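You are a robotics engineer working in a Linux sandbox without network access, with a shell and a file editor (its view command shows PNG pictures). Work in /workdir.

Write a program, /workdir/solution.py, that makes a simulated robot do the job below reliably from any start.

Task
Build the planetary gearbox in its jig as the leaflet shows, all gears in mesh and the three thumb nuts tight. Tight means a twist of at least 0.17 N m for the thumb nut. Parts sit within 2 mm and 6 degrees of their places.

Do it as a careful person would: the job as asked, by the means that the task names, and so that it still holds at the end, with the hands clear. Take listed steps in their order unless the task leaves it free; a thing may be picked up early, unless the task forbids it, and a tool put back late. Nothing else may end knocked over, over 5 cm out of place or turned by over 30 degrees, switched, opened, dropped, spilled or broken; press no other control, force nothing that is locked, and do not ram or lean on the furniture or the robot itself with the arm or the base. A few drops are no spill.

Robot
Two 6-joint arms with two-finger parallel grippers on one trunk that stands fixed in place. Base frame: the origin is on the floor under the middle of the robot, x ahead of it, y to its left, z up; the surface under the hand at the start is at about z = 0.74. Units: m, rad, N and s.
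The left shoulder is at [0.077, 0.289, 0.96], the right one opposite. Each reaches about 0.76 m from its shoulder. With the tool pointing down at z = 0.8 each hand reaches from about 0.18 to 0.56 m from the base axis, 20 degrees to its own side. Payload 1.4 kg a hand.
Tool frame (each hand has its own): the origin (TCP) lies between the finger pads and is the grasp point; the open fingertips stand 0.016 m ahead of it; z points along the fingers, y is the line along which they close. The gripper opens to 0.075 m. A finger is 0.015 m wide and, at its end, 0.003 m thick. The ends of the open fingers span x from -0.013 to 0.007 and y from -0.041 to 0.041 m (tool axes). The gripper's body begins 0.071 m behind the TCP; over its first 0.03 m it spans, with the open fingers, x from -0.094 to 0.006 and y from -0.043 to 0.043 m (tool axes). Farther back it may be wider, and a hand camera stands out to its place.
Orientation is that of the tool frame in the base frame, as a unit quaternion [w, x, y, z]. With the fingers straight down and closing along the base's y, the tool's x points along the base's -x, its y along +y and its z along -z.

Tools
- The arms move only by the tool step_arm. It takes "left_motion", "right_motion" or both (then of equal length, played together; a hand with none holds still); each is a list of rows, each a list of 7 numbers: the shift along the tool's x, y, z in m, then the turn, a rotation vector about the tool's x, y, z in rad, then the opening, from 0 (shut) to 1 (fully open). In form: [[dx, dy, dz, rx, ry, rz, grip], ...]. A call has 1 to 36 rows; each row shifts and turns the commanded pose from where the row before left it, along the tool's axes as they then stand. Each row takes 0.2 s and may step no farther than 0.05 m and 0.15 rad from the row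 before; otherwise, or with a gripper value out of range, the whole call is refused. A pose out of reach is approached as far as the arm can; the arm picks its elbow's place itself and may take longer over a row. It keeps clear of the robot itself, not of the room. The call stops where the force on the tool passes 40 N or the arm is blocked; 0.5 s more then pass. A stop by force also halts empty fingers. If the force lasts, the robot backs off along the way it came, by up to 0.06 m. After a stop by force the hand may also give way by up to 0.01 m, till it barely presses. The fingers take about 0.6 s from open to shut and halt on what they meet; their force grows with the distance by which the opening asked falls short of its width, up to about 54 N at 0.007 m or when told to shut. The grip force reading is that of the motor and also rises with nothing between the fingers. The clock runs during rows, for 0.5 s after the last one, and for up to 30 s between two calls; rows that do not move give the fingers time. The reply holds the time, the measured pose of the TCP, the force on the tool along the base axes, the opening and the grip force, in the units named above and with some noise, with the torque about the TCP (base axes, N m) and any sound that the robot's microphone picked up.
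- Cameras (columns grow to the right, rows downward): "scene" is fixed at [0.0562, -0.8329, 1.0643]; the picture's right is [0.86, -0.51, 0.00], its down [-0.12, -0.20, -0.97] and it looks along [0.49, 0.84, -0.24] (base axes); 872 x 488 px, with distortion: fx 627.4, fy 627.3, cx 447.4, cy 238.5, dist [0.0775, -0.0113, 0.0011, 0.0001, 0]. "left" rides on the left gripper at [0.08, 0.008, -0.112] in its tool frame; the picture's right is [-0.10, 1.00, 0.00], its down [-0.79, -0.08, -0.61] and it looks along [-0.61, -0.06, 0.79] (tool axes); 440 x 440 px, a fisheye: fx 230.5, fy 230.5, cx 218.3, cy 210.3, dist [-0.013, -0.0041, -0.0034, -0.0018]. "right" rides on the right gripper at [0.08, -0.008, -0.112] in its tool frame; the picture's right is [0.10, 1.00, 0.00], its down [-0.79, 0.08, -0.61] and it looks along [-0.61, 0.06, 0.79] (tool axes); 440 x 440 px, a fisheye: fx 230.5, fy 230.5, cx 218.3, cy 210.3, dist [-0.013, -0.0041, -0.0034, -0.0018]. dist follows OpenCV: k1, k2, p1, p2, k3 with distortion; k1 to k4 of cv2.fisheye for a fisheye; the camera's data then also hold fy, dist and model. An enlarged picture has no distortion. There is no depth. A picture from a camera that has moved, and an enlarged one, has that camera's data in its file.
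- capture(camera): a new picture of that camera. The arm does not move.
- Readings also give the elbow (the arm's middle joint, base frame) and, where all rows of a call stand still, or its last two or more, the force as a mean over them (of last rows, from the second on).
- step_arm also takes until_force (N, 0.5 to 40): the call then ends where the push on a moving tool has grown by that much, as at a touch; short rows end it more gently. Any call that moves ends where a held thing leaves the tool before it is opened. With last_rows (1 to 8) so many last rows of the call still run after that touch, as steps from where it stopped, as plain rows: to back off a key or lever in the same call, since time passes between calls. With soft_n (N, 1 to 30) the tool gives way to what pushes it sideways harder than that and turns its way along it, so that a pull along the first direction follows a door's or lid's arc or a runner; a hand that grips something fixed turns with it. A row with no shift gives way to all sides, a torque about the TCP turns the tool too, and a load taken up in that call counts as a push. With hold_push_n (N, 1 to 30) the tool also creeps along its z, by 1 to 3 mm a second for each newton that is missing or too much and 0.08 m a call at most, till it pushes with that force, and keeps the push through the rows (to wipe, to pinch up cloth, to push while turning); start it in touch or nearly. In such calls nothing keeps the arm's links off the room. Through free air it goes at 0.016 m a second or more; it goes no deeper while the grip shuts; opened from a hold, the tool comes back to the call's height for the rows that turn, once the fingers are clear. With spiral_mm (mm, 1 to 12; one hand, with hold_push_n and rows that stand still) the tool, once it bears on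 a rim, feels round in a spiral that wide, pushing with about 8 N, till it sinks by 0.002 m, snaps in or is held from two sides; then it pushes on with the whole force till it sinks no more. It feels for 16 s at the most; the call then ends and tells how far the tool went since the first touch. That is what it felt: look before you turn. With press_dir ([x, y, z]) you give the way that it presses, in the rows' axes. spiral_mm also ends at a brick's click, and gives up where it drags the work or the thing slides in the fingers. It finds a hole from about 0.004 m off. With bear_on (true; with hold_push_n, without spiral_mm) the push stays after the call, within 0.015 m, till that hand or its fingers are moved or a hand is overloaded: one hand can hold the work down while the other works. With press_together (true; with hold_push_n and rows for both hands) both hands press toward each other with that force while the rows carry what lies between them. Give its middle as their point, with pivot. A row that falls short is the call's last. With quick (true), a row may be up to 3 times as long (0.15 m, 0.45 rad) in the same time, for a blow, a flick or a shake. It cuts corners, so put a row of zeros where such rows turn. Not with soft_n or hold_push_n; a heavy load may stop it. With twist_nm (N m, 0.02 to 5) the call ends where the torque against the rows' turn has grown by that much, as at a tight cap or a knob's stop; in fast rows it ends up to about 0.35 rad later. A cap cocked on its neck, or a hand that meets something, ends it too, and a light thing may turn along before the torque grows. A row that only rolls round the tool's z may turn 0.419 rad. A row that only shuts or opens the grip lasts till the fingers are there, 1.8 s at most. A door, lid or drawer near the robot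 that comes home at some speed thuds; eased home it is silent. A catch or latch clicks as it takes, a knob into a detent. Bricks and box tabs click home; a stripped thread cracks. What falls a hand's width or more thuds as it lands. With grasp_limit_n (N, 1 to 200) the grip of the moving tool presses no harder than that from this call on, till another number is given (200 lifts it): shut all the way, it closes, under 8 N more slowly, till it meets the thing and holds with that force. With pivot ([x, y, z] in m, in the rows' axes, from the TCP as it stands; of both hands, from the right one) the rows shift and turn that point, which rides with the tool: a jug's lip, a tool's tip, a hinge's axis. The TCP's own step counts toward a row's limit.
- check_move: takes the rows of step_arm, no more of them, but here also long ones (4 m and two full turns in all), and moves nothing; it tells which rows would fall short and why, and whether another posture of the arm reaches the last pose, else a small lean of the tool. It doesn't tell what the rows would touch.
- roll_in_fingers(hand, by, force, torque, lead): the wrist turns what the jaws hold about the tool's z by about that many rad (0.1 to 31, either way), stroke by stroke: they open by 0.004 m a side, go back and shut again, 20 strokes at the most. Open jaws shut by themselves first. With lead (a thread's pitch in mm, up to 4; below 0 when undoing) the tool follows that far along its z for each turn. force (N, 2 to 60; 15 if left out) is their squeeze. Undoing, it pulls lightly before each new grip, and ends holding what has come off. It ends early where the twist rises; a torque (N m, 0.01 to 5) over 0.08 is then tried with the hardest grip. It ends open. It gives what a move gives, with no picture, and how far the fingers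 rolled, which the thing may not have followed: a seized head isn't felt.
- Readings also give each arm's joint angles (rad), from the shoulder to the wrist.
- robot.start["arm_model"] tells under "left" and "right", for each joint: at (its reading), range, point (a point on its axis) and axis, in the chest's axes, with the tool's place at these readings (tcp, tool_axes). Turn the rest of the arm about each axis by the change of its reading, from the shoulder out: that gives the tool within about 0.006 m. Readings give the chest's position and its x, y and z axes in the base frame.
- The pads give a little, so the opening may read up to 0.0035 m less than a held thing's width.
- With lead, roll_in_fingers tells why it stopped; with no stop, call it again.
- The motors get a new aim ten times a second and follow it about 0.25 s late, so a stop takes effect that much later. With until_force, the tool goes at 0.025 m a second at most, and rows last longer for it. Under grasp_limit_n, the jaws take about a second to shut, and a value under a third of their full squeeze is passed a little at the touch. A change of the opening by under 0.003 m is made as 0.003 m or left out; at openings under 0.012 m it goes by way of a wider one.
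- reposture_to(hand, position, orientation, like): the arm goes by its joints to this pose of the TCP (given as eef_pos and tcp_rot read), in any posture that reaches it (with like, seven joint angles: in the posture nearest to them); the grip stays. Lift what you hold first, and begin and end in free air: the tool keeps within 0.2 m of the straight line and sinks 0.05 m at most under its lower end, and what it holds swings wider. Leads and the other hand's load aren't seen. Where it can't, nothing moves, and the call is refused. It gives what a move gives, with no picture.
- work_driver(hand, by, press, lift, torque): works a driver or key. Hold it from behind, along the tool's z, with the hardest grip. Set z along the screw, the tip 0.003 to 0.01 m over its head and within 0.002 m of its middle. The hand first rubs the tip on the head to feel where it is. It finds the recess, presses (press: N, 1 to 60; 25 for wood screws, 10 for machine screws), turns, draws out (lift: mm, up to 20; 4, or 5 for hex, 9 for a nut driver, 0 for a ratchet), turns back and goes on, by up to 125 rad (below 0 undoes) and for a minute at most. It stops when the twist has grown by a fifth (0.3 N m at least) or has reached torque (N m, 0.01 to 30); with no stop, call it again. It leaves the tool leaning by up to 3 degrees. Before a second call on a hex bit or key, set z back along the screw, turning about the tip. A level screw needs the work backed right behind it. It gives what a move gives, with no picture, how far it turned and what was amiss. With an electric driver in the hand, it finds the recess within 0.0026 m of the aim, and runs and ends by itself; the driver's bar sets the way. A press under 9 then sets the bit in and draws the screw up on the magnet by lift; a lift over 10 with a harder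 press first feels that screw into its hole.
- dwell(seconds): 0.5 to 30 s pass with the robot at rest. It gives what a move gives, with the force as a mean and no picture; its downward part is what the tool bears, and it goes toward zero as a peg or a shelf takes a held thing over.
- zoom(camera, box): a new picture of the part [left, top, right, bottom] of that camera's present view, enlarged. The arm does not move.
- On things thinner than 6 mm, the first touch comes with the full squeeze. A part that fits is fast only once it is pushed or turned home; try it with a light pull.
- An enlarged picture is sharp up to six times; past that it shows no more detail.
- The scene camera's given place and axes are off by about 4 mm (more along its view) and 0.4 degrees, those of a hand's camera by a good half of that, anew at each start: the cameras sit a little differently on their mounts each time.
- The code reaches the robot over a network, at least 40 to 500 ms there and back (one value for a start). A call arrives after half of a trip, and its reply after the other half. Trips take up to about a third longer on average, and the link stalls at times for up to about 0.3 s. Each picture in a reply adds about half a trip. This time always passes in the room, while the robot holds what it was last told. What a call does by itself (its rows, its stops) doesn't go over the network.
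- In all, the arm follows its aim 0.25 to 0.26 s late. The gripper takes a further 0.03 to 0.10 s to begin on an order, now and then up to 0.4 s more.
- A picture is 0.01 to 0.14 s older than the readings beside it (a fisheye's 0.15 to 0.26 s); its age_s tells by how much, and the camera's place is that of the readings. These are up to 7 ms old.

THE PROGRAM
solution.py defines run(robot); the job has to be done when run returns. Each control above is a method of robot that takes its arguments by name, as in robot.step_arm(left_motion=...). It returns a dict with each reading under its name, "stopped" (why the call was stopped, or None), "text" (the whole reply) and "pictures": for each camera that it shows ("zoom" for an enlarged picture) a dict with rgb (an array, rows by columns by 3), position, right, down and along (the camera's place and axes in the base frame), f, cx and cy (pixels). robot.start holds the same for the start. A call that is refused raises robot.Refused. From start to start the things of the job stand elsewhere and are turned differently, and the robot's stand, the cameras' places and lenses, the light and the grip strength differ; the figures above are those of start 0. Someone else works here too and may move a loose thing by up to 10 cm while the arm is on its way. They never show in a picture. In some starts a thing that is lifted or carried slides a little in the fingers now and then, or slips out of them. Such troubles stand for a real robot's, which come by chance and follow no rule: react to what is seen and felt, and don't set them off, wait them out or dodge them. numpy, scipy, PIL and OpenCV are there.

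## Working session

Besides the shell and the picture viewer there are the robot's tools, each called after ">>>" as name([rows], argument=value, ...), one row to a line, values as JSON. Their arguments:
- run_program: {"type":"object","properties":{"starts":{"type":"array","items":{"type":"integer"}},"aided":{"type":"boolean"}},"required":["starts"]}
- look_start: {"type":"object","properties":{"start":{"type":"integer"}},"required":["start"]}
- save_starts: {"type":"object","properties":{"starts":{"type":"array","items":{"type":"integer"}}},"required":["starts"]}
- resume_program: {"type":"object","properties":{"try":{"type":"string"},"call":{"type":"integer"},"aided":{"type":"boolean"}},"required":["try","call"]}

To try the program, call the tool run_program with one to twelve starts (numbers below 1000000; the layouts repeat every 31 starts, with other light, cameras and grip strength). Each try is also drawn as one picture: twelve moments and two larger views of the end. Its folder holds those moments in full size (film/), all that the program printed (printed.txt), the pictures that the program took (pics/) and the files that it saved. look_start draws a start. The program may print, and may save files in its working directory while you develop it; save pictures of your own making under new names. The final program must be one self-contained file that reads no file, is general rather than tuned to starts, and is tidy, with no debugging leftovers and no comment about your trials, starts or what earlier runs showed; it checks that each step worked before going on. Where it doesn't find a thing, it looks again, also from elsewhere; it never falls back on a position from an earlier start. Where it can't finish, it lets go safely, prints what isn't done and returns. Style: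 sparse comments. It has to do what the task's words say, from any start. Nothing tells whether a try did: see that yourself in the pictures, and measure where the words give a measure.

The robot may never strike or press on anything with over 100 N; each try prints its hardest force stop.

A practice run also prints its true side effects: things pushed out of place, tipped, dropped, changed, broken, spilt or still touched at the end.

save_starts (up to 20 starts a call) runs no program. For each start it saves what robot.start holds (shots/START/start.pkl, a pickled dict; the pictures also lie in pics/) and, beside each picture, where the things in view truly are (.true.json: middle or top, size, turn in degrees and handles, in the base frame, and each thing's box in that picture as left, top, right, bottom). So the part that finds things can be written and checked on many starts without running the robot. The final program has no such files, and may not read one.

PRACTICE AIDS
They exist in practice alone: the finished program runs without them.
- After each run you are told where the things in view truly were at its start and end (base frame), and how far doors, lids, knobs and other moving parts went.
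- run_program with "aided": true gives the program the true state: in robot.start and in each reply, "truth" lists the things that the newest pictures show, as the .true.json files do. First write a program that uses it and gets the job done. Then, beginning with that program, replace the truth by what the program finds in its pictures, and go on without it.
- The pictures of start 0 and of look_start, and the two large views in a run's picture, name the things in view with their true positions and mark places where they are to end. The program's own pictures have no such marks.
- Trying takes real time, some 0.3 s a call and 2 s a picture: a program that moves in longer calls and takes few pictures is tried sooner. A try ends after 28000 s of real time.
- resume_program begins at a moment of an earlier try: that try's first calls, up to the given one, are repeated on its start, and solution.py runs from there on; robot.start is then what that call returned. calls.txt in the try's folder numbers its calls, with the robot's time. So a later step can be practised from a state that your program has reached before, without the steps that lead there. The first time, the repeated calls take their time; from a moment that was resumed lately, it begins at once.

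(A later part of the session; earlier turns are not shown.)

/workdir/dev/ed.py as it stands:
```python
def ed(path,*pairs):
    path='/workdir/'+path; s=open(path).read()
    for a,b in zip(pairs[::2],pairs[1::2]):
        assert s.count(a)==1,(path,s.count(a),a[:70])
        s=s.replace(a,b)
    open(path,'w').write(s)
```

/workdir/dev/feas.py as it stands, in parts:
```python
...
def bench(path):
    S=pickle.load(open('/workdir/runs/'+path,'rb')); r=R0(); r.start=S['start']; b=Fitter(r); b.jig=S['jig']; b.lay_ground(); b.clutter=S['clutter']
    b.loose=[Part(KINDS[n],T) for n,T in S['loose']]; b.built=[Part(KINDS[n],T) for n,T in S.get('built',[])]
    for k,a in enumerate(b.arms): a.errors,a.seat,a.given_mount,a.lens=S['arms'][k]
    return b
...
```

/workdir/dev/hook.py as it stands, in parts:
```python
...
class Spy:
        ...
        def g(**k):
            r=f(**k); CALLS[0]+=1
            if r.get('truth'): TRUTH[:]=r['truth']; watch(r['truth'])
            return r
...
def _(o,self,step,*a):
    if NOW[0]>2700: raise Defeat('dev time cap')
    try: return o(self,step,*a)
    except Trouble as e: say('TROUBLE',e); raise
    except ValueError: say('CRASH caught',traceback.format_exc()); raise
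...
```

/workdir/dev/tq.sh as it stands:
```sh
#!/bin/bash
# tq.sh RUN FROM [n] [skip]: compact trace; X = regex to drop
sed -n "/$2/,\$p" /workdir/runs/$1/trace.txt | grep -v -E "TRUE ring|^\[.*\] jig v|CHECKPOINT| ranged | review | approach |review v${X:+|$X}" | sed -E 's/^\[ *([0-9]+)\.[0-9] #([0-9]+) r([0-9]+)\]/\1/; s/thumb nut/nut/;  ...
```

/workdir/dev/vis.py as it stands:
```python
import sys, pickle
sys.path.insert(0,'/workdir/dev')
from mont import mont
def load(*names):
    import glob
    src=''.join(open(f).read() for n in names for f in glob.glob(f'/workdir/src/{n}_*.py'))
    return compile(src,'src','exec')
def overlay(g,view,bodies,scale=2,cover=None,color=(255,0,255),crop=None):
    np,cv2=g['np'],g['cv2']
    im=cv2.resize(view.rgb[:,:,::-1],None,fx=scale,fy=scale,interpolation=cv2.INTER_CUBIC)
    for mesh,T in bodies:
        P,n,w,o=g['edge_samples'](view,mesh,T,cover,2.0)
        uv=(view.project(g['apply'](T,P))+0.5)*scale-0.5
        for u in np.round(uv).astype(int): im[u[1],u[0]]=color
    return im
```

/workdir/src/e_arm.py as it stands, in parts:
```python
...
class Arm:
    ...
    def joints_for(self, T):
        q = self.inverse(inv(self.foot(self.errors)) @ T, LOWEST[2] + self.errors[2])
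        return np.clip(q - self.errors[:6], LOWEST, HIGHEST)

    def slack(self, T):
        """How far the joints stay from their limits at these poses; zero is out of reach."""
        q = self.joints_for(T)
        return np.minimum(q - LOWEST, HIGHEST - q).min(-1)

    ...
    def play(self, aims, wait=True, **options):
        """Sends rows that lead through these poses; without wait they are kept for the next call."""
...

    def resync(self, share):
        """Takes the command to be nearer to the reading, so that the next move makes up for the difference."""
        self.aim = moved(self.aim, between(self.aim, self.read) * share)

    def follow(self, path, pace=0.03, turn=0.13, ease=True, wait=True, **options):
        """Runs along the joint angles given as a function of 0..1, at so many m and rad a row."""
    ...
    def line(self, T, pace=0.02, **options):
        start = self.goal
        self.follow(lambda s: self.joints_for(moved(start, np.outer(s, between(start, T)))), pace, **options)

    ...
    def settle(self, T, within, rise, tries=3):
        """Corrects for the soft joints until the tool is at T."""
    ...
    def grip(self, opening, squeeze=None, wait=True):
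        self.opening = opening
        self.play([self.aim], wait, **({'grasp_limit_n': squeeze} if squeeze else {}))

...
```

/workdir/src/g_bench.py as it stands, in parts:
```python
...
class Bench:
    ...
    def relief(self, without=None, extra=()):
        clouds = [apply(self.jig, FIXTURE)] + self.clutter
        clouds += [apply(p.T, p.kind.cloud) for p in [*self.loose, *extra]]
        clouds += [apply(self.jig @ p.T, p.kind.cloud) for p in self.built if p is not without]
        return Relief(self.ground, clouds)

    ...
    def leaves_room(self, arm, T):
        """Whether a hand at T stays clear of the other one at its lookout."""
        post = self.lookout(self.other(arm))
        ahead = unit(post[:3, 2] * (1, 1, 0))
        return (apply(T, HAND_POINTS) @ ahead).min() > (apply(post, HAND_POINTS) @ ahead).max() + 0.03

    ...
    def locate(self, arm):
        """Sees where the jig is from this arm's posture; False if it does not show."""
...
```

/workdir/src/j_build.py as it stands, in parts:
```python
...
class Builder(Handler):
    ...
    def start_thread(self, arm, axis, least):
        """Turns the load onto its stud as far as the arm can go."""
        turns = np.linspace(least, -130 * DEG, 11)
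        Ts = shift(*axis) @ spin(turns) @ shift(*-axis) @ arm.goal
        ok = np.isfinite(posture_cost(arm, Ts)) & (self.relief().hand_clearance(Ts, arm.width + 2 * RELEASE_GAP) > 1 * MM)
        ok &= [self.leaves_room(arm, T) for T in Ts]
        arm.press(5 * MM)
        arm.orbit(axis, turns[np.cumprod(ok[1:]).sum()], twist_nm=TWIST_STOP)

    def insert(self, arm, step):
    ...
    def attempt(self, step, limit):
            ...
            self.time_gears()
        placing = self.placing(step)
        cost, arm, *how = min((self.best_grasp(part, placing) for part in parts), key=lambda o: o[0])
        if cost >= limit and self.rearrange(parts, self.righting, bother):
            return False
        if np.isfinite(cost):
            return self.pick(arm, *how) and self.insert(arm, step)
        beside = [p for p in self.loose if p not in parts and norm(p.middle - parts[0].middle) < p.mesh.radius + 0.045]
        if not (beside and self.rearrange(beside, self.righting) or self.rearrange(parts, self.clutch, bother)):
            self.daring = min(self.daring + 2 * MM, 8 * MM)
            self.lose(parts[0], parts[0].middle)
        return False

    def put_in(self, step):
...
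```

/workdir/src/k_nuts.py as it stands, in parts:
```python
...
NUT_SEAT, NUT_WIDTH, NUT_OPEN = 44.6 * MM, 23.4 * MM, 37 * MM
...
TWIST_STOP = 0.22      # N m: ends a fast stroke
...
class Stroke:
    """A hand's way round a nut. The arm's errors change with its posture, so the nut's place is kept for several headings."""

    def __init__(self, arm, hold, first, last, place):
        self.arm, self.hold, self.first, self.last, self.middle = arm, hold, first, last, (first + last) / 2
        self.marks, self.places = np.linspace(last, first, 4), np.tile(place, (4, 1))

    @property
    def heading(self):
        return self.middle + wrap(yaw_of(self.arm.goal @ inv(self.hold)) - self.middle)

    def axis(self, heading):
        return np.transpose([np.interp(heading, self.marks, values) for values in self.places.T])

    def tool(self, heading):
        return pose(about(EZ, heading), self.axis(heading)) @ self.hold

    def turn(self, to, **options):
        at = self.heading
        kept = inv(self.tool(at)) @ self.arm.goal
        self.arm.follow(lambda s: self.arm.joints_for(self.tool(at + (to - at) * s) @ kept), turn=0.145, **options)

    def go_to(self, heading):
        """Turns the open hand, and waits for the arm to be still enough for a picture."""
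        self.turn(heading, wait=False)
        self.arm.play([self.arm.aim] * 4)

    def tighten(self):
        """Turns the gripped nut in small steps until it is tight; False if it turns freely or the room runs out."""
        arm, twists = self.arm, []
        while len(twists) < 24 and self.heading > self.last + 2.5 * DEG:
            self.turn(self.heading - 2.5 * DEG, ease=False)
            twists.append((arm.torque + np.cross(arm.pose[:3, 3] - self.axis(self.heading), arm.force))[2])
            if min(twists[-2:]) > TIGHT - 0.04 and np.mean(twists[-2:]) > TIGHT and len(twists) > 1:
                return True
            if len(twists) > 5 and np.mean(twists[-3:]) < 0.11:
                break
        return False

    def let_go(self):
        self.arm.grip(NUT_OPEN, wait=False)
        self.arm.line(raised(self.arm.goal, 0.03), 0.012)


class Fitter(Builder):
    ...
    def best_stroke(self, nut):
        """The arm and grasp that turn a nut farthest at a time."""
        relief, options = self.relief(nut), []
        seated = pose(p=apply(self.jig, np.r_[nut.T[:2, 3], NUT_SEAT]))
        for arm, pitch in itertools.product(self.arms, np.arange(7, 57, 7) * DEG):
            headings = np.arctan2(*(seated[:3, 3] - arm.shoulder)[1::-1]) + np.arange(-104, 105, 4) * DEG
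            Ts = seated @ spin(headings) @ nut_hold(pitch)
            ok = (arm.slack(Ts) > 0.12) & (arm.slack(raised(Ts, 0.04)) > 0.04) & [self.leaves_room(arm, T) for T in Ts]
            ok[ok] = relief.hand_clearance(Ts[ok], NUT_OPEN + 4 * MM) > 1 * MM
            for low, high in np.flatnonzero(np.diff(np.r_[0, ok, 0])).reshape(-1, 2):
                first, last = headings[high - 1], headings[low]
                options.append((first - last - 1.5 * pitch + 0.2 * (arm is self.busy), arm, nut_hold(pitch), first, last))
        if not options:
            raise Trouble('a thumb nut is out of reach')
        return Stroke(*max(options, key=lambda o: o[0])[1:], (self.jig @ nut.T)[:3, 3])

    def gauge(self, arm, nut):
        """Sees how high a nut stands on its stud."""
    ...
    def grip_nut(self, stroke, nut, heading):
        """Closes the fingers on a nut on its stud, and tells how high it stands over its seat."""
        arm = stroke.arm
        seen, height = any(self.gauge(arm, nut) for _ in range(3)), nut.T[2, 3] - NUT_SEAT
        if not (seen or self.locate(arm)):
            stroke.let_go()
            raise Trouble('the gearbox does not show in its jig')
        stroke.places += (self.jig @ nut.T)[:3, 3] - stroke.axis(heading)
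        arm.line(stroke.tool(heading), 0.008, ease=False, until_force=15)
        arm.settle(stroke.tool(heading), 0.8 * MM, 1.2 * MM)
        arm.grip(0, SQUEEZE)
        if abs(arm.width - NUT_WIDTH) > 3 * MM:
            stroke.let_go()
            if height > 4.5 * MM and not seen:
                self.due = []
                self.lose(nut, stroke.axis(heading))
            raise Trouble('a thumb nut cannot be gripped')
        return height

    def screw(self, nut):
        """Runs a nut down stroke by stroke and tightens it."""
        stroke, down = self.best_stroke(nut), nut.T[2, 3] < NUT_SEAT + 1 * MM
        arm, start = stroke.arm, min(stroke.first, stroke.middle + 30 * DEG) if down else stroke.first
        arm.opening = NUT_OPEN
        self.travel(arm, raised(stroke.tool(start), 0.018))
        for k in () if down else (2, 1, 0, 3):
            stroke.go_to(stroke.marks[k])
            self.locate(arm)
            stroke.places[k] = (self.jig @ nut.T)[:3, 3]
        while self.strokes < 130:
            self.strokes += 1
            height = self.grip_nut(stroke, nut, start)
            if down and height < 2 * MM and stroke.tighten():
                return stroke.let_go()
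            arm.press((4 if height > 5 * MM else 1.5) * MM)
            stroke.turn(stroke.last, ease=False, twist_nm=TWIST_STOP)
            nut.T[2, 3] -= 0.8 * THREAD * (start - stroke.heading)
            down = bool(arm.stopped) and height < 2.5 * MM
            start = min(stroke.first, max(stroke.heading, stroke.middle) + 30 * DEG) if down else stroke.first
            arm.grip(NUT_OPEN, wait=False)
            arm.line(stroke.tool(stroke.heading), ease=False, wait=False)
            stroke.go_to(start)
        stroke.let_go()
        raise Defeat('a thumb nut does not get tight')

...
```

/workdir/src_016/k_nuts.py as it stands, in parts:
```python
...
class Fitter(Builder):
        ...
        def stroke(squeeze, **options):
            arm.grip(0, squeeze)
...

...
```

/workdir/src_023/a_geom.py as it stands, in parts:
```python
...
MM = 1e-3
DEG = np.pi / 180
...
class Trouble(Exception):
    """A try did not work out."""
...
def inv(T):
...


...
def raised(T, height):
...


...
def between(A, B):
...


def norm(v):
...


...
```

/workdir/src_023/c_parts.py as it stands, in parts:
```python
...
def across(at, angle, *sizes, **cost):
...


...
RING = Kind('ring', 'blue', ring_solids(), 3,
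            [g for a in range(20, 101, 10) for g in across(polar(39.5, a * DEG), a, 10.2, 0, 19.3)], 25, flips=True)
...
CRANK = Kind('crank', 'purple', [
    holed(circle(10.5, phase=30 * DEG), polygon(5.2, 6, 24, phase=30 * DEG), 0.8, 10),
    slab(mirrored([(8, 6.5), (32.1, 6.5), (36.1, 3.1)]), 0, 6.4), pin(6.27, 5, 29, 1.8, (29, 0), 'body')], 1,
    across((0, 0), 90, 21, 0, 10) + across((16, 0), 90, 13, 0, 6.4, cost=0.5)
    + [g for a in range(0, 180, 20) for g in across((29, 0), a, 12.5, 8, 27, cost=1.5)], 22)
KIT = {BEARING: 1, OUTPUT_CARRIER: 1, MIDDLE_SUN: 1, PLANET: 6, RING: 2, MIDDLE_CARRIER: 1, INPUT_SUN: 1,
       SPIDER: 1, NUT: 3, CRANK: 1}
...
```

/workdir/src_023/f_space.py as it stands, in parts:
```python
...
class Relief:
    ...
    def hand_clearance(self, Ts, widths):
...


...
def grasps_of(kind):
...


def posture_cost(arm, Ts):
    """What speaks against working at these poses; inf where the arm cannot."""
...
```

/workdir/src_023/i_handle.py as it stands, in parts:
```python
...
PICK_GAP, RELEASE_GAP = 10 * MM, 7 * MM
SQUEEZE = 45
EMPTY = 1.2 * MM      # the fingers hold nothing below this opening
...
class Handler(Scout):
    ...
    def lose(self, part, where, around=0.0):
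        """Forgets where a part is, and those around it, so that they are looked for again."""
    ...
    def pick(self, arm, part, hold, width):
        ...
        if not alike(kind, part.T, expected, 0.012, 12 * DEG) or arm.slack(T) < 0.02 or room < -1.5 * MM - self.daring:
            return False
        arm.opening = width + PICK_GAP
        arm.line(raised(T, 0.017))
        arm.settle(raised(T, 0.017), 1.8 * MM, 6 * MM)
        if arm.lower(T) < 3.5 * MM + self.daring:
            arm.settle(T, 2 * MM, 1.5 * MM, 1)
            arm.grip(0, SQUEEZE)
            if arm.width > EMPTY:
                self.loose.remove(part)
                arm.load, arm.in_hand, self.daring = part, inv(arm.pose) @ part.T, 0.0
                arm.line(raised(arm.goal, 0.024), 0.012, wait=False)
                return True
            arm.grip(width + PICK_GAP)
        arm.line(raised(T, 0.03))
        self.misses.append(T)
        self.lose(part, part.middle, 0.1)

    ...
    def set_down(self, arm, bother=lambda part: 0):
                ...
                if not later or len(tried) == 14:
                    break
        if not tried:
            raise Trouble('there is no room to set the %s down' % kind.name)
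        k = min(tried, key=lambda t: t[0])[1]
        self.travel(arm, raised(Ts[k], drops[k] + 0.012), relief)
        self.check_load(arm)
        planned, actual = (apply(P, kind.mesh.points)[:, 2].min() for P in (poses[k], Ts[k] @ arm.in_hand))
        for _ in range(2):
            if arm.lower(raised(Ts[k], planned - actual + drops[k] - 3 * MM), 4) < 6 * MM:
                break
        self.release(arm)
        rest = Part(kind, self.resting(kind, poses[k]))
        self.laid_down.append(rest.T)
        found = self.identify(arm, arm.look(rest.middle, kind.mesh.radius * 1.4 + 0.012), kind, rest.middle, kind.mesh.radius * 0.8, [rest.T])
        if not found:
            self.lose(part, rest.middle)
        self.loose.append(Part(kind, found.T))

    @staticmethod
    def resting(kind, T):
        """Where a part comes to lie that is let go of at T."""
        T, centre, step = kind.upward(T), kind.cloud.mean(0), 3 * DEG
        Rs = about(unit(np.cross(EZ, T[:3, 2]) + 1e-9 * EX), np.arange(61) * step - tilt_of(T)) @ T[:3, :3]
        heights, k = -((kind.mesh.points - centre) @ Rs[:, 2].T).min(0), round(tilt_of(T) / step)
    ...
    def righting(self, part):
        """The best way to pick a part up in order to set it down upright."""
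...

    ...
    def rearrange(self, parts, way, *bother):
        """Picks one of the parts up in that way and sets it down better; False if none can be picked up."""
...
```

```bash
cd /workdir; for s in 146 153; do grep -n "passed its limit" runs/027_start$s/trace.txt | cut -c1-60; done; X="TRUE|jig v|TEXT" dev/tq.sh 027_start146 "=== STEP 12" 75
```

```text
515:[ 601.6 #460 r1430] STOP stopped in row 2 (right hand): 
541:[ 675.1 #500 r1512] STOP stopped in row 1 (right hand): 
729 === STEP 12 ring
732 mesh error -1.91
732 CLUTCH ring inf
732 TROUBLE the ring lost
732 SURVEY ['ring']
736 id v265 ring OK edge 0.68 col 0.89 n 991 tilt 0 [103.6 144.1 -15.0] low 753.6
736 scan v266 [102.1 142.9 -18.6]
736 lacking []
739 mesh error -1.89
739 CLUTCH ring inf
739 TROUBLE the ring lost
739 SURVEY ['ring']
743 id v270 ring OK edge 0.68 col 0.88 n 1037 tilt 0 [103.2 147.1 -14.4] low 754.4
743 scan v271 [102.4 146.8 -18.9]
743 lacking []
746 mesh error -1.85
746 CLUTCH ring inf
746 TROUBLE the ring lost
746 SURVEY ['ring']
749 id v275 ring OK edge 0.69 col 0.88 n 1005 tilt 0 [102.5 147.5 -14.6] low 753.9
749 scan v276 [103.0 147.3 -18.6]
749 lacking []
752 mesh error -1.86
752 CLUTCH ring inf
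752 TROUBLE the ring lost
752 SURVEY ['ring']
756 id v280 ring OK edge 0.69 col 0.88 n 1006 tilt 0 [103.0 146.1 -14.6] low 754.0
756 scan v281 [103.4 145.6 -18.7]
756 lacking []
759 mesh error -1.87
759 PICK ring left lean 56 in part 56 tilt 0 w 10.20 slack 0.36
766 id v285 ring OK edge 0.45 col 0.79 n 564 tilt 1 [106.4 147.0 -18.8] low 749.6
770 STOP r4 the force on the tool changed 
770 lower [1.0 -0.4 15.7 0.1 -0.1 -0.2] -> [0.3 0.9 -1.9 0.3 0.2 -0.0] F [-1.9 0.5 -1.0]
772 picked width 9.6 [0.2 0.6 -1.1 0.1 -0.1 0.2] [-0.8 -0.1 -1.3]
772 SET DOWN ring
775 held v286 ring edge 0.69 width 9.6 change [-1.6 1.3 -1.7 -1.4 -0.7 -0.6]
778 held v287 ring edge 0.72 width 9.6 change [0.3 -0.0 -0.2 -0.5 0.1 -0.3]
780 lower [0.9 0.2 14.9 0.3 0.0 -0.1] -> [0.4 0.6 0.8 0.3 0.0 -0.1] F [-1.2 0.4 -0.3]
780 release tilt 3 lean 53
782 id v288 ring OK edge 0.49 col 0.82 n 548 tilt 1 [-60.3 151.2 -17.6] low 750.2
788 mesh error -1.84
788 PICK ring right lean 36 in part 35 tilt 1 w 10.20 slack 0.75
796 id v292 ring OK edge 0.61 col 0.94 n 916 tilt 0 [-63.0 153.9 -14.0] low 753.3
802 lower [-0.9 -0.4 16.5 0.0 0.3 0.4] -> [-1.9 0.1 -0.4 0.0 0.2 0.6] F [-0.6 0.3 1.2]
803 picked width 9.6 [-1.7 0.1 -0.4 0.0 0.2 0.6] [-1.2 -0.2 1.6]
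803 goal [0.0 0.0 19.3 -120.0] drop 0.00 lean 35 slack 0.80
813 held v296 ring edge 0.64 width 9.6 change [-0.6 1.6 1.0 -0.5 -0.0 -0.6]
813 goal [0.0 0.0 19.3 -120.0] drop 0.00 lean 35 slack 0.80
820 lower [-0.2 0.2 12.7 -0.0 -0.1 -0.1] -> [0.5 0.9 0.0 -0.1 0.0 -0.3] F [-0.3 0.0 0.7]
820 held v301 ring edge 0.62 width 9.6 change [0.5 0.2 -0.9 -0.1 0.0 -0.0]
820 on course [0.0 0.4 1.0 0.0 -0.1 -0.3]
824 lower [0.1 0.3 24.7 0.0 -0.1 -0.3] -> [0.5 0.3 -0.3 0.0 0.0 -0.2] F [-4.3 -2.0 1.6]
824 release tilt 0 lean 35
826 id v304 ring OK edge 0.55 col 0.72 n 595 tilt 0 [1.0 0.0 28.8] low 797.3
826 PLACED ring [0.5 0.1 0.2 -0.3 -0.2 -0.4]
826 === STEP 13 spider
826 PICK spider right lean 35 in part 35 tilt 0 w 14.00 slack 0.51
832 id v306 spider OK edge 0.73 col 0.86 n 370 tilt 0 [60.3 -278.8 -10.9] low 763.7
837 lower [-1.0 0.6 15.4 -0.0 -0.1 -0.3] -> [-0.3 -0.0 -0.0 -0.0 -0.1 -0.3] F [-1.0 -0.2 0.9]
838 picked width 13.2 [-0.7 -1.0 -0.1 0.0 0.0 -0.3] [1.1 0.4 1.9]
838 goal [0.0 0.0 39.1 120.0] drop 0.48 lean 35 slack 0.80
845 held v310 spider edge 0.62 width 12.9 change [-0.9 -1.6 0.6 -0.3 -0.1 0.5]
845 goal [0.0 0.0 39.1 120.0] drop 0.41 lean 35 slack 0.82
854 STOP r3 the force on the tool changed 
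854 lower [1.6 0.1 13.8 -0.1 -0.3 -0.0] -> [1.6 -0.5 6.2 0.1 -0.4 0.1] F [-4.3 -0.8 -0.1]
858 WIGGLE 1.50 [0.2 -1.2 -6.0 0.2 -0.3 0.4] F [1.5 0.3 0.2]
858 lower [0.2 -1.2 0.2 0.2 -0.3 0.4] -> [0.5 0.3 -0.7 0.1 -0.1 0.2] F [-3.9 -1.1 0.6]
858 held v315 spider edge 0.59 width 12.9 change [-0.1 0.1 0.1 0.3 -0.2 -0.4]
858 on course [-0.1 0.2 -0.3 0.0 -0.6 0.0]
861 lower [-0.3 0.2 6.2 0.0 -0.6 0.0] -> [0.1 -0.7 -0.7 0.1 0.1 -0.1] F [-5.5 -1.1 1.5]
861 release tilt 0 lean 35
863 id v318 spider OK edge 0.71 col 0.84 n 287 tilt 0 [-0.2 -0.8 42.3] low 817.7
863 PLACED spider [0.2 0.0 -0.0 -0.1 0.0 0.1]
863 === STEP 14 nut
```

```bash
cd /workdir; sed -n 505,530p runs/027_start146/trace.txt | grep -v "TRUE\|stops so far" | cut -c1-260; echo; sed -n 532,556p runs/027_start153/trace.txt | grep -v "TRUE\|stops so far"| cut -c1-260; cat > dev/t47.py <<'E'
import sys,pickle,glob,re; sys.path.insert(0,'/workdir/dev')
from feas import *
L=pickle.load(open('/workdir/runs/%s/log.pkl'%sys.argv[1],'rb')); a,b=map(float,sys.argv[2:4])
for t,name,read,aim,F,M,w,q in L:
    if a<=t<=b: print('%.1f'%t,name[0],np.round(read[:3,3]*1e3),np.round(between(read,aim)[:3]*1e3),F,'w%.0f'%(w*1e3),np.round(q/DEG))
E
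OMP_NUM_THREADS=1 python dev/t47.py 027_start146 590 612;  OMP_NUM_THREADS=1 python dev/t47.py 027_start153 662 685
```

```text
[ 593.4 #455 r1414] identify v223 planet OK edge 0.74 col 0.89 n 824 tilt 47 [-146.1 -109.0 -24.8] low 740.3
[ 598.5 #458 r1418] STOP stopped in row 4 (right hand): the force on the tool changed by as much as was asked; the commanded pose now lies on the row's lin
[ 598.5 #458 r1418]  lower [-0.0 0.1 16.9 0.0 -0.2 -0.3] -> [-0.9 0.9 1.0 0.1 0.1 -0.1] F [-1.4 0.4 1.6]
[ 600.6 #459 r1427] STOP stopped in row 1 (right hand): the held thing left the tool; the commanded pose is now the measured one
[ 600.6 #459 r1427]  picked width 5.1 [3.5 1.7 6.1 0.4 -1.3 0.3] [0.7 0.2 1.1]
[ 600.6 #459 r1427]  goal [3.6 -23.6 25.3 -0.7] drop 1.68 lean 29 slack 0.73
[ 601.6 #460 r1430] STOP stopped in row 2 (right hand): the force on the tool passed its limit at 40 N (the readings are from after the stop); the commande
[ 601.6 #460 r1430] TROUBLE the right arm was stopped on its way
[ 601.6 #460 r1430] SET DOWN planet
[ 604.1 #461 r1432] TROUBLE the planet is not where it was thought to be
[ 604.1 #461 r1432] SURVEY ['planet']
[ 607.7 #464 r1437] identify v224 planet OK edge 0.59 col 0.90 n 395 tilt 54 [-140.6 -103.9 -24.0] low 740.8
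[ 607.7 #464 r1437] scan v225 [-146.2 -109.2 -18.4]
[ 607.7 #464 r1437] lacking []
[ 607.7 #464 r1437] PICK planet right lean 12 in part 42 tilt 54 w 26.50 slack 1.06
[ 611.6 #466 r1441] identify v226 planet OK edge 0.62 col 0.92 n 794 tilt 54 [-143.3 -103.1 -24.5] low 740.4

[ 650.2 #487 r1437] mesh error 13.18
[ 666.5 #495 r1497] jig v245 edge 0.73 n 564 change [0.3 -0.5 0.4 0.1 0.0 0.0]
[ 666.5 #496 r1498] jig v246 edge 0.79 n 561 change [0.2 -2.0 -1.0 0.0 0.3 -0.5]
[ 666.5 #497 r1500] review v247 middle c [0.1 0.5 20.7 48.2] input su [0.5 0.3 25.1 -84.5] planet [-23.3 5.5 25.3 -72.5] planet [7.9 -22.4 25.3 -42.7] planet [16.3 18.5 25.3 17.1]
[ 666.5 #497 r1500] mesh error 8.89
[ 675.1 #500 r1512] STOP stopped in row 1 (right hand): the force on the tool passed its limit at 40 N (the readings are from after the stop); the commande
[ 680.9 #505 r1560] jig v248 edge 0.74 n 504 change [0.8 -1.9 -0.3 -0.1 -0.0 -0.3]
[ 680.9 #506 r1561] jig v249 edge 0.80 n 552 change [-0.5 0.1 -0.9 0.2 0.3 -0.2]
[ 680.9 #507 r1563] review v250 middle c [0.2 0.7 20.7 49.0] input su [0.5 0.7 25.1 -76.0] planet [-23.3 5.2 25.3 -78.4] planet [8.3 -22.1 25.3 -48.5] planet [16.0 18.9 25.3 10.7]
[ 680.9 #507 r1563] mesh error 4.88
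[ 680.9 #507 r1563] PICK ring left lean 39 in part 49 tilt 10 w 10.20 slack 0.50
[ 689.7 #510 r1570] identify v251 ring OK edge 0.48 col 0.83 n 938 tilt 10 [131.0 341.7 -15.8] low 743.3
593.4 r [ 432. -240.  790.] [ 1. -1.  0.] [0.  0.4 1.3] w57 [  6.  32. 158. -68.  69. -71.]
595.9 r [ 432. -242.  782.] [-1. -1. -1.] [0.7 0.  0. ] w37 [  6.  33. 157. -66.  69. -71.]
596.7 r [ 431. -242.  780.] [ 0. -0.  0.] [-1.5  0.3  0. ] w37 [  5.  33. 156. -65.  68. -71.]
598.5 r [ 430. -241.  764.] [ 1. -1. -1.] [-1.4  0.4  1.6] w37 [  5.  38. 156. -69.  68. -71.]
600.6 r [ 435. -240.  769.] [-3. -2. -5.] [0.7 0.2 1.1] w5 [  5.  38. 156. -70.  67. -72.]
601.6 r [ 436. -240.  772.] [158.  82.  81.] [-0.5  0.8  0. ] w0 [  5.  38. 156. -70.  67. -72.]
604.1 r [ 435. -241.  790.] [0. 0. 3.] [-0.9  0.2  1.1] w0 [  5.  30. 156. -63.  67. -72.]
607.7 r [ 423. -244.  974.] [ 1. -0.  2.] [ 0.9  1.  -0.7] w75 [  9.  19.  83.  67.  82. -39.]
611.6 r [ 445. -232.  794.] [-1. -1. -2.] [-0.2 -0.1  1.1] w56 [ 10.  36. 101.  32.  93.  10.]
662.9 r [539. -87. 833.] [-2.  1.  0.] [-1.2 -0.8  1. ] w12 [ 23.  49.  69.  37.  83. -14.]
665.0 r [537. -87. 860.] [0. 1. 3.] [-0.3 -0.6 -1.4] w30 [ 23.  47.  66.  42.  83. -14.]
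666.5 r [540. -75. 900.] [-0.  1.  2.] [3.9 1.5 0.6] w74 [ 23.  49.  53.  54.  80. -20.]
671.1 r [537. -85. 849.] [-1. -0.  0.] [5.  1.2 0. ] w36 [25. 48. 67. 41. 98. 16.]
673.0 r [536. -85. 836.] [-0. -0. -2.] [-0.1  0.4  0.2] w30 [26. 49. 69. 39. 98. 16.]
675.1 r [536. -85. 837.] [ 0. -0. -3.] [-3.1 -0.9 -0.2] w10 [26. 49. 69. 39. 98. 16.]
677.2 r [536. -86. 836.] [-0.  0. -2.] [-3.  -0.6 -1.1] w10 [25. 48. 70. 37. 94.  7.]
679.2 r [536. -87. 863.] [-1.  1.  1.] [-0.3 -0.2 -1.3] w30 [25. 47. 67. 42. 94.  7.]
680.9 r [544. -76. 903.] [-1.  1. -1.] [-0.8 -0.3 -0.4] w75 [25. 49. 54. 52. 90. -1.]
```

```bash
cd /workdir; for d in runs/027_start* runs/023_start* runs/022_start*; do echo $(basename $d) $(grep -m1 "crank OK" $d/trace.txt | sed -E 's/.*tilt/tilt/') "|" $(grep -c "PICK crank" $d/trace.txt); done | cut -c1-120
```

```text
027_start124 tilt 3 [-82.9 -124.1 -13.7] low 752.5 | 2
027_start126 tilt 1 [-136.2 -18.8 -13.8] low 753.3 | 1
027_start132 tilt 91 [-165.7 -296.6 -28.7] low 740.7 | 20
027_start142 tilt 0 [-45.6 -280.3 -13.6] low 753.7 | 1
027_start143 tilt 1 [-19.3 -294.1 -13.1] low 753.8 | 1
027_start144 tilt 0 [-50.4 -303.6 -13.3] low 753.8 | 1
027_start146 tilt 1 [-53.3 -377.3 -27.4] low 739.8 | 1
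027_start150 tilt 1 [-51.2 -369.4 -26.8] low 740.3 | 0
027_start151 tilt 1 [-22.9 -288.9 -13.5] low 753.4 | 1
027_start152 tilt 1 [-128.8 -302.1 -13.0] low 754.1 | 1
027_start153 tilt 2 [-46.2 -371.8 -26.6] low 740.4 | 1
027_start154 tilt 1 [2.3 -109.4 -13.6] low 753.6 | 1
023_start0 tilt 2 [-82.8 -123.7 -14.4] low 752.2 | 0
023_start12 tilt 27 [-20.5 -373.3 -20.6] low 740.4 | 2
023_start13 tilt 0 [-127.5 31.0 -13.4] low 753.8 | 1
023_start14 tilt 1 [-86.4 -383.4 -26.7] low 740.4 | 1
023_start15 tilt 0 [-29.9 -314.5 -13.5] low 753.8 | 1
023_start16 tilt 0 [-35.8 -320.5 -12.8] low 754.4 | 1
023_start17 tilt 1 [-67.2 -288.4 -12.5] low 754.4 | 1
023_start21 tilt 1 [-24.6 -307.6 -12.5] low 754.6 | 1
023_start24 tilt 1 [-37.4 -300.8 -12.3] low 754.7 | 1
023_start4 tilt 1 [34.3 -376.1 -26.5] low 740.6 | 2
023_start5 tilt 1 [-52.6 -314.1 -12.8] low 754.1 | 1
023_start7 tilt 27 [-149.8 -128.6 -18.3] low 740.1 | 1
022_start0 tilt 3 [-82.8 -124.9 -13.3] low 753.0 | 0
022_start1 tilt 0 [-126.6 17.5 -13.6] low 753.5 | 1
022_start11 tilt 0 [-26.2 -325.2 -13.0] low 754.2 | 1
022_start12 tilt 27 [-20.4 -372.7 -20.5] low 740.5 | 0
022_start21 tilt 1 [-24.5 -308.1 -12.8] low 754.3 | 0
022_start23 tilt 0 [-109.4 -69.1 -13.0] low 754.3 | 1
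022_start24 tilt 1 [-37.7 -303.5 -11.7] low 755.2 | 0
022_start3 tilt 0 [-17.6 -310.2 -12.8] low 754.4 | 1
022_start4 tilt 1 [33.7 -376.2 -26.6] low 740.6 | 0
022_start5 tilt 1 [-53.3 -314.3 -13.0] low 753.9 | 0
022_start6 tilt 1 [-20.9 -296.4 -12.7] low 754.4 | 1
022_start9 tilt 21 [-63.3 -368.6 -19.0] low 740.3 | 3
```

```bash
cd /workdir; for d in runs/*_start8 runs/*_start39 ; do [ -f $d/trace.txt ] && echo $(basename $d) $(grep -m1 "crank OK" $d/trace.txt | sed -E 's/.*tilt/tilt/') "|" $(grep -c "PICK crank" $d/trace.txt); done; for l in $(seq 0 30); do for d in runs/0*_start*; do s=${d##*start}; if [ $((s % 31)) = $l ] && [ -f $d/trace.txt ]; then grep -m1 "crank OK" $d/trace.txt | sed -E 's/.*tilt ([0-9]+).*/\1/'; fi; done | tr '\n' ' ' | sed "s/^/L$l: /"; echo -n "; "; done; echo; cat > dev/t48.py <<'E'
import sys,pickle,glob,re; sys.path.insert(0,'/workdir/dev')
from feas import *
b=bench('027_start132/state_16.pkl'); p=[p for p in b.loose if p.kind is CRANK][0]
print(np.round(inv(b.jig)@p.T,3))
for d in (0,2,4,6):
    b.daring=d*MM; r=b.righting(p); T=p.T@r[3]; print(d,'%.1f'%r[0],r[1].name,r[4],'lean %.0f'%(np.arccos(-T[2,2])/DEG),'in part %.0f'%(np.arccos(-r[3][2,2])/DEG), np.round(r[3][:3,3]*1e3), 'tcp z',T[2,3])
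E
OMP_NUM_THREADS=1 python dev/t48.py
```

```text
016_start8 tilt 92 [-164.5 -293.4 -26.7] low 741.2 | 0
021_start8 tilt 93 [-165.2 -292.9 -26.9] low 741.3 | 0
L0: 2 0 2 3 2 0 3 ; L1: 1 0 ; L2: 1 1 ; L3: 0 0 ; L4: 1 1 1 ; L5: 1 1 1 1 ; L6: 1 1 1 ; L7: 27 27 ; L8: 92 93 91 ; L9: 21 21 ; ; L11: 0 1 0 ; L12: 27 26 27 27 ; L13: 0 0 ; L14: 1 1 ; L15: 0 0 ; L16: 0 0 ; L17: 1 1 ; L18: 0 0 ; L19: 1 1 1 ; L20: 0 ; L21: 1 1 1 1 ; L22: 1 ; L23: 0 0 0 ; L24: 1 1 1 1 1 ; L25: 1 ; L26: 1 1 ; L27: 1 ; L28: 1 ; L29: 2 ; L30: 1 ; 
[[-0.164 -0.048 -0.985 -0.151]
 [-0.978 -0.124  0.168 -0.284]
 [-0.13   0.991 -0.027 -0.028]
 [ 0.     0.     0.     1.   ]]
0 inf left 0.021 lean 89 in part 175 [ 1.  0. -9.] tcp z 0.7513977453747036
2 inf left 0.021 lean 89 in part 175 [ 1.  0. -9.] tcp z 0.7513977453747036
4 13.6 right 0.0125 lean 36 in part 56 [29.  7. 29.] tcp z 0.7543191909701421
6 11.5 left 0.0125 lean 57 in part 35 [27.  5. 30.] tcp z 0.7516782970871009
```

```bash
cd /workdir; grep -c CLUTCH runs/02[0-7]_start*/trace.txt | grep -v ":0"; grep -h CLUTCH runs/02[0-3]_start*/trace.txt | cut -c1-70 | head -20
```

```text
runs/023_start15/trace.txt:1
runs/027_start132/trace.txt:20
runs/027_start146/trace.txt:4
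[ 141.9 #104 r297] CLUTCH output carrier inf
```

```bash
cd /workdir; X="TRUE|jig v|TEXT" dev/tq.sh 023_start15 "=== STEP 1 " 22; cat > dev/t49.py <<'E'
import sys,pickle,glob,re; sys.path.insert(0,'/workdir/dev')
from feas import *
b=bench('027_start146/state_11.pkl'); p=[p for p in b.loose if p.kind is RING][0]
print(np.round(p.T[:3,3],3), np.round(b.jig[:3,3],3))
rel=b.relief(); g=grasps_of(RING); holds=RING.symmetries[:,None]@g.T; Ts=(p.T@holds).reshape(-1,4,4); W=np.broadcast_to(g.width,holds.shape[:2]).ravel()
lean=np.arccos(-Ts[:,2,2])/DEG
for arm in b.arms:
    c=posture_cost(arm,Ts); ok=np.isfinite(c); room=rel.hand_clearance(Ts[ok],W[ok]+PICK_GAP)
    sl=np.minimum(arm.slack(Ts),arm.slack(raised(Ts,0.06)))
    for L in (35,42,49,56,63):
        m=np.abs(lean[ok]-L)<3; mm=np.abs(lean-L)<3
        print(arm.name,L,m.sum(),'best room %.1f'%(room[m].max()*1e3) if m.any() else '', 'best slack %.2f'%sl[mm].max(), 'at grasp %.2f'%arm.slack(Ts[mm]).max())
E
OMP_NUM_THREADS=1 python dev/t49.py
```

```text
141 === STEP 1 output carrier
141 CLUTCH output carrier inf
141 TROUBLE the output carrier lost
141 SURVEY ['output carrier']
152 id v60 output carrier OK edge 0.64 col 0.93 n 371 tilt 0 [115.2 -47.7 -0.1] low 753.2
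152 scan v61 [127.5 -41.9 -18.6]
152 lacking []
152 PICK output carrier right lean 56 in part 56 tilt 0 w 5.00 slack 0.33
156 id v62 output carrier OK edge 0.66 col 0.87 n 412 tilt 0 [115.0 -50.8 1.4] low 754.7
160 lower [-0.2 0.2 16.6 0.0 -0.1 -0.2] -> [0.6 0.7 -0.2 -0.1 -0.1 -0.2] F [-2.5 -0.7 1.8]
161 picked width 3.2 [4.1 1.9 2.6 0.4 -1.2 0.1] [4.8 1.9 1.3]
161 goal [0.0 0.0 2.0 -60.0] drop 0.00 lean 57 slack 1.07
166 held v66 output carrier edge 0.65 width 3.2 change [-1.8 -1.5 2.5 0.7 -0.1 0.1]
166 goal [0.0 0.0 2.0 -60.0] drop 0.10 lean 57 slack 1.08
174 lower [-0.1 -0.4 12.8 -0.2 0.0 0.3] -> [7.2 3.2 4.0 1.0 -2.4 -0.3] F [-3.6 -3.0 5.6]
178 WIGGLE 1.50 [-1.2 1.6 -1.7 1.0 -0.8 0.2] F [1.4 -0.2 0.3]
178 lower [-1.2 1.6 2.3 1.0 -0.8 0.2] -> [0.7 1.5 1.0 0.6 -0.3 0.1] F [-2.7 -2.3 0.6]
178 held v70 output carrier edge 0.66 width 3.6 change [0.0 0.0 -0.2 3.9 0.6 2.9]
178 on course [1.5 0.0 1.0 0.7 0.4 -5.2]
182 lower [1.6 0.3 9.9 0.7 0.4 -5.2] -> [1.0 -0.7 0.0 0.3 -0.1 -0.8] F [-0.1 0.8 1.3]
182 release tilt 0 lean 58
184 id v73 output carrier OK edge 0.68 col 0.93 n 352 tilt 0 [-0.5 0.1 7.8] low 761.4
[ 0.703 -0.002  0.755] [ 0.599 -0.144  0.778]
left 35 0  best slack 0.00 at grasp 0.00
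left 42 0  best slack 0.00 at grasp 0.00
left 49 0  best slack 0.00 at grasp 0.00
left 56 22 best room -6.4 best slack 0.30 at grasp 0.35
left 63 27 best room -24.1 best slack 0.61 at grasp 0.61
right 35 0  best slack 0.00 at grasp 0.00
right 42 0  best slack 0.00 at grasp 0.00
right 49 0  best slack 0.00 at grasp 0.00
right 56 25 best room -6.7 best slack 0.30 at grasp 0.35
right 63 32 best room -24.4 best slack 0.59 at grasp 0.59
```

```bash
cd /workdir; cp -r src src_027; cd dev; python - <<'E'
from ed import ed
ed('../src/e_arm.py','''    @property
    def pose(self):
''','''    def stretched(self, T):
        """Whether the elbow is so straight just over these poses that the arm strays from its aim."""
        return self.joints_for(raised(T, 0.025))[..., 2] < 46 * DEG

    @property
    def pose(self):
''')
ed('../src/j_build.py','''        ok &= [self.leaves_room(arm, T) for T in Ts]
''','''        ok &= ~arm.stretched(Ts) & [self.leaves_room(arm, T) for T in Ts]
''','''        if not (beside and self.rearrange(beside, self.righting) or self.rearrange(parts, self.clutch, bother)):
            self.daring = min(self.daring + 2 * MM, 8 * MM)
            self.lose(parts[0], parts[0].middle)
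        return False
''','''        if beside and self.rearrange(beside, self.righting):
            return False
        if self.daring < 3 * MM or not self.rearrange(parts, self.clutch, bother):
            self.daring = min(self.daring + 2 * MM, 8 * MM)
            self.lose(parts[0], parts[0].middle)
        return False
''')
ed('../src/c_parts.py','''    + [g for a in range(0, 180, 20) for g in across((29, 0), a, 12.5, 8, 27, cost=1.5)], 22)''',
'''    + [g for a in range(0, 180, 20) for g in across((29, 0), a, 12.5, 8, 27, cost=1.5)]
    + [g for side in (-1, 1) for g in across((29, 3.5 * side), 8 * side, 12.5, 8, 27, cost=3)], 22)''')
ed('../src/i_handle.py','''            if arm.width > EMPTY:
                self.loose.remove(part)''','''            if arm.width > EMPTY and not arm.stopped:
                self.loose.remove(part)''')
ed('../src/k_nuts.py','''    def turn(self, to, **options):
        at = self.heading
        kept = inv(self.tool(at)) @ self.arm.goal
        self.arm.follow(lambda s: self.arm.joints_for(self.tool(at + (to - at) * s) @ kept), turn=0.145, **options)

    def go_to(self, heading):
        """Turns the open hand, and waits for the arm to be still enough for a picture."""
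        self.turn(heading, wait=False)
        self.arm.play([self.arm.aim] * 4)
''','''    def sweep(self, to, offset, **options):
        at = self.heading
        self.arm.follow(lambda s: self.arm.joints_for(offset(self.tool(at + (to - at) * s))), turn=0.145, **options)

    def turn(self, to, **options):
        """Turns the gripped nut, and keeps up the hand's push."""
        kept = inv(self.tool(self.heading)) @ self.arm.goal
        self.sweep(to, lambda T: T @ kept, ease=False, **options)

    def go_to(self, heading, height=0.0):
        """Turns the open hand, and waits for the arm to be still enough for a picture."""
        self.sweep(heading, lambda T: raised(T, height), wait=False)
        self.arm.pause(4)
''','''            self.turn(self.heading - 2.5 * DEG, ease=False)''','''            self.turn(self.heading - 2.5 * DEG)''',
'''            ok = (arm.slack(Ts) > 0.12) & (arm.slack(raised(Ts, 0.04)) > 0.04) & [self.leaves_room(arm, T) for T in Ts]
''','''            ok = (arm.slack(Ts) > 0.12) & (arm.slack(raised(Ts, 0.04)) > 0.04) & ~arm.stretched(Ts)
            ok &= [self.leaves_room(arm, T) for T in Ts]
''','''        seen, height = any(self.gauge(arm, nut) for _ in range(3)), nut.T[2, 3] - NUT_SEAT
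        if not (seen or self.locate(arm)):
            stroke.let_go()
            raise Trouble('the gearbox does not show in its jig')
        stroke.places += (self.jig @ nut.T)[:3, 3] - stroke.axis(heading)
        arm.line(stroke.tool(heading), 0.008, ease=False, until_force=15)
        arm.settle(stroke.tool(heading), 0.8 * MM, 1.2 * MM)
        arm.grip(0, SQUEEZE)
        if abs(arm.width - NUT_WIDTH) > 3 * MM:
''','''        for _ in range(2):
            seen = self.gauge(arm, nut)
            if seen and norm((self.jig @ nut.T)[:3, 3] - stroke.axis(heading)) < 3 * MM:
                break
            arm.pause(2)
        if not (seen or self.locate(arm)):
            stroke.let_go()
            raise Trouble('the gearbox does not show in its jig')
        stroke.places += (self.jig @ nut.T)[:3, 3] - stroke.axis(heading)
        T, height = stroke.tool(heading), nut.T[2, 3] - NUT_SEAT
        arm.line(T, 0.008, ease=False, until_force=15)
        arm.settle(T, 0.8 * MM, 1.2 * MM)
        if norm(between(T, arm.pose)[:3]) < 3.5 * MM:
            arm.grip(0, SQUEEZE)
        if abs(arm.width - NUT_WIDTH) > 3 * MM:
''','''            stroke.go_to(stroke.marks[k])
''','''            stroke.go_to(stroke.marks[k], 0.018)
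''','''            stroke.turn(stroke.last, ease=False, twist_nm=TWIST_STOP)''','''            stroke.turn(stroke.last, twist_nm=TWIST_STOP)''')
ed('../src/e_arm.py','''    def resync(self, share):''','''    def pause(self, rows):
        self.play([self.aim] * rows)

    def resync(self, share):''')
E
cd ..; sed -i 's/NOW\[0\]>2700/NOW[0]>4500/' dev/hook.py; dev/build.sh dev/hook.py dev/exp9.py; OMP_NUM_THREADS=1 python dev/t48.py; grep -h "NUT v" runs/027_start*/trace.txt | awk '{for(i=1;i<=NF;i++) if($i=="NUT") print int($(i+2)*10)/10}' | sort | uniq -c
```

```text
ATTR? told
[[-0.164 -0.048 -0.985 -0.151]
 [-0.978 -0.124  0.168 -0.284]
 [-0.13   0.991 -0.027 -0.028]
 [ 0.     0.     0.     1.   ]]
0 inf left 0.021 lean 89 in part 175 [ 1.  0. -9.] tcp z 0.7513977453747036
2 inf left 0.021 lean 89 in part 175 [ 1.  0. -9.] tcp z 0.7513977453747036
4 13.6 right 0.0125 lean 36 in part 56 [29.  7. 29.] tcp z 0.7543191909701421
6 11.5 left 0.0125 lean 57 in part 35 [27.  5. 30.] tcp z 0.7516782970871009
     58 0
     42 0.1
     38 0.2
      3 0.3
     28 0.4
    395 0.5
    161 0.6Traceback (most recent call last):
  File "<stdin>", line 2, in <module>
  File "/workdir/dev/ed.py", line 2, in ed
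    path='/workdir/'+path; s=open(path).read()
                             ~~~~^^^^^^
FileNotFoundError: [Errno 2] No such file or directory: '/workdir/../src/e_arm.py'
```

```bash
cd /workdir/dev; python - <<'E'
from ed import ed
ed('src/e_arm.py','''    @property
    def pose(self):
''','''    def stretched(self, T):
        """Whether the elbow is so straight just over these poses that the arm strays from its aim."""
        return self.joints_for(raised(T, 0.025))[..., 2] < 46 * DEG

    @property
    def pose(self):
''')
ed('src/j_build.py','''        ok &= [self.leaves_room(arm, T) for T in Ts]
''','''        ok &= ~arm.stretched(Ts) & [self.leaves_room(arm, T) for T in Ts]
''','''        if not (beside and self.rearrange(beside, self.righting) or self.rearrange(parts, self.clutch, bother)):
            self.daring = min(self.daring + 2 * MM, 8 * MM)
            self.lose(parts[0], parts[0].middle)
        return False
''','''        if beside and self.rearrange(beside, self.righting):
            return False
        if self.daring < 3 * MM or not self.rearrange(parts, self.clutch, bother):
            self.daring = min(self.daring + 2 * MM, 8 * MM)
            self.lose(parts[0], parts[0].middle)
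        return False
''')
ed('src/c_parts.py','''    + [g for a in range(0, 180, 20) for g in across((29, 0), a, 12.5, 8, 27, cost=1.5)], 22)''',
'''    + [g for a in range(0, 180, 20) for g in across((29, 0), a, 12.5, 8, 27, cost=1.5)]
    + [g for side in (-1, 1) for g in across((29, 3.5 * side), 8 * side, 12.5, 8, 27, cost=3)], 22)''')
ed('src/i_handle.py','''            if arm.width > EMPTY:
                self.loose.remove(part)''','''            if arm.width > EMPTY and not arm.stopped:
                self.loose.remove(part)''')
ed('src/k_nuts.py','''    def turn(self, to, **options):
        at = self.heading
        kept = inv(self.tool(at)) @ self.arm.goal
        self.arm.follow(lambda s: self.arm.joints_for(self.tool(at + (to - at) * s) @ kept), turn=0.145, **options)

    def go_to(self, heading):
        """Turns the open hand, and waits for the arm to be still enough for a picture."""
        self.turn(heading, wait=False)
        self.arm.play([self.arm.aim] * 4)
''','''    def sweep(self, to, offset, **options):
        at = self.heading
        self.arm.follow(lambda s: self.arm.joints_for(offset(self.tool(at + (to - at) * s))), turn=0.145, **options)

    def turn(self, to, **options):
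        """Turns the gripped nut, and keeps up the hand's push."""
        kept = inv(self.tool(self.heading)) @ self.arm.goal
        self.sweep(to, lambda T: T @ kept, ease=False, **options)

    def go_to(self, heading, height=0.0):
        """Turns the open hand, and waits for the arm to be still enough for a picture."""
        self.sweep(heading, lambda T: raised(T, height), wait=False)
        self.arm.pause(4)
''','''            self.turn(self.heading - 2.5 * DEG, ease=False)''','''            self.turn(self.heading - 2.5 * DEG)''',
'''            ok = (arm.slack(Ts) > 0.12) & (arm.slack(raised(Ts, 0.04)) > 0.04) & [self.leaves_room(arm, T) for T in Ts]
''','''            ok = (arm.slack(Ts) > 0.12) & (arm.slack(raised(Ts, 0.04)) > 0.04) & ~arm.stretched(Ts)
            ok &= [self.leaves_room(arm, T) for T in Ts]
''','''        seen, height = any(self.gauge(arm, nut) for _ in range(3)), nut.T[2, 3] - NUT_SEAT
        if not (seen or self.locate(arm)):
            stroke.let_go()
            raise Trouble('the gearbox does not show in its jig')
        stroke.places += (self.jig @ nut.T)[:3, 3] - stroke.axis(heading)
        arm.line(stroke.tool(heading), 0.008, ease=False, until_force=15)
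        arm.settle(stroke.tool(heading), 0.8 * MM, 1.2 * MM)
        arm.grip(0, SQUEEZE)
        if abs(arm.width - NUT_WIDTH) > 3 * MM:
''','''        for _ in range(2):
            seen = self.gauge(arm, nut)
            if seen and norm((self.jig @ nut.T)[:3, 3] - stroke.axis(heading)) < 3 * MM:
                break
            arm.pause(2)
        if not (seen or self.locate(arm)):
            stroke.let_go()
            raise Trouble('the gearbox does not show in its jig')
        stroke.places += (self.jig @ nut.T)[:3, 3] - stroke.axis(heading)
        T, height = stroke.tool(heading), nut.T[2, 3] - NUT_SEAT
        arm.line(T, 0.008, ease=False, until_force=15)
        arm.settle(T, 0.8 * MM, 1.2 * MM)
        if norm(between(T, arm.pose)[:3]) < 3.5 * MM:
            arm.grip(0, SQUEEZE)
        if abs(arm.width - NUT_WIDTH) > 3 * MM:
''','''            stroke.go_to(stroke.marks[k])
''','''            stroke.go_to(stroke.marks[k], 0.018)
''','''            stroke.turn(stroke.last, ease=False, twist_nm=TWIST_STOP)''','''            stroke.turn(stroke.last, twist_nm=TWIST_STOP)''')
ed('src/e_arm.py','''    def resync(self, share):''','''    def pause(self, rows):
        self.play([self.aim] * rows)

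    def resync(self, share):''')
E
cd ..; dev/build.sh dev/hook.py dev/exp9.py; OMP_NUM_THREADS=1 python dev/t48.py; for d in runs/027_start*; do echo -n "$(basename $d): "; awk '/SCREW/{printf " | %s p%s ", $(NF-8), $(NF-6)} /NUT v/{for(i=1;i<=NF;i++) if($i=="NUT") printf "%d", int($(i+2)*10)}' $d/trace.txt; echo; done | cut -c1-260
```

```text
ATTR? told
[[-0.164 -0.048 -0.985 -0.151]
 [-0.978 -0.124  0.168 -0.284]
 [-0.13   0.991 -0.027 -0.028]
 [ 0.     0.     0.     1.   ]]
0 10.6 right 0.0125 lean 35 in part 56 [28. 11. 29.] tcp z 0.7578488496071523
2 10.6 right 0.0125 lean 35 in part 56 [28. 11. 29.] tcp z 0.7578488496071523
4 10.6 right 0.0125 lean 35 in part 56 [28. 11. 29.] tcp z 0.7578488496071523
6 10.6 right 0.0125 lean 35 in part 56 [28. 11. 29.] tcp z 0.7578488496071523
027_start124:  | right p7 55555555445 | right p14 5555555555555 | right p35 55555555555555555 | right p14 5 | right p7 5
027_start126:  | right p7 55555555555 | left p7 555555555555 | left p21 5555545545555555 | left p7 5 | left p7 5
027_start132:  | right p28 5555555555555555 | left p14 555555555555 | left p42 24 | left p49 111 | left p49 25222 | left p49 356666666666566565566 | left p14 5 | right p28 5
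027_start142:  | right p14 555555554555555 | left p7 556555555555 | left p35 52222112222222222222222222222222225 | left p42 000 | left p42 111 | left p42 111 | left p42 111 | left p42 111 | left p42 111 | left p42 111 | left p42 111 | left p42 111 | left p42 1
027_start143:  | right p7 544444444444 | right p21 5555555555555555 | right p42 6666666666666665665 | right p21 5 | right p7 5
027_start144:  | right p21 555555555555555 | right p28 65555555555555555555 | right p49 666566666666566555566 | right p28 5 | right p21 5
027_start146:  | right p21 65555555555555555 | right p35 5565555555555555555 | right p49 6666666666666556556655 | right p35 5 | right p28 5
027_start150:  | right p42 5666666666666665666 | left p35 05000 | left p42  | left p42  | left p42 000 | left p42 000 | left p42 000 | left p42 000 | left p42 000 | left p42 000 | left p42 000 | left p42 000 | left p42 000 | left p42 000 | left p42 000 | left 
027_start151:  | right p14 65555555555555 | left p35 55555555555555555 | right p49 666666666666666566666 | right p35 5 | right p14 5
027_start152:  | right p7 545444444454 | right p28 65555555555555555 | right p49 111 | right p42 56666666666566565566 | right p28 5 | right p7 5
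027_start153:  | right p14 55555555545555 | right p28 555555555555555555 | right p49 1613136266666666665656566 | right p28 5 | right p14 5
027_start154:  | right p28 55555555555555555 | right p35 45555555555555555555 | right p49 666656666665665665556566 | right p35 5 | right p28 5
```

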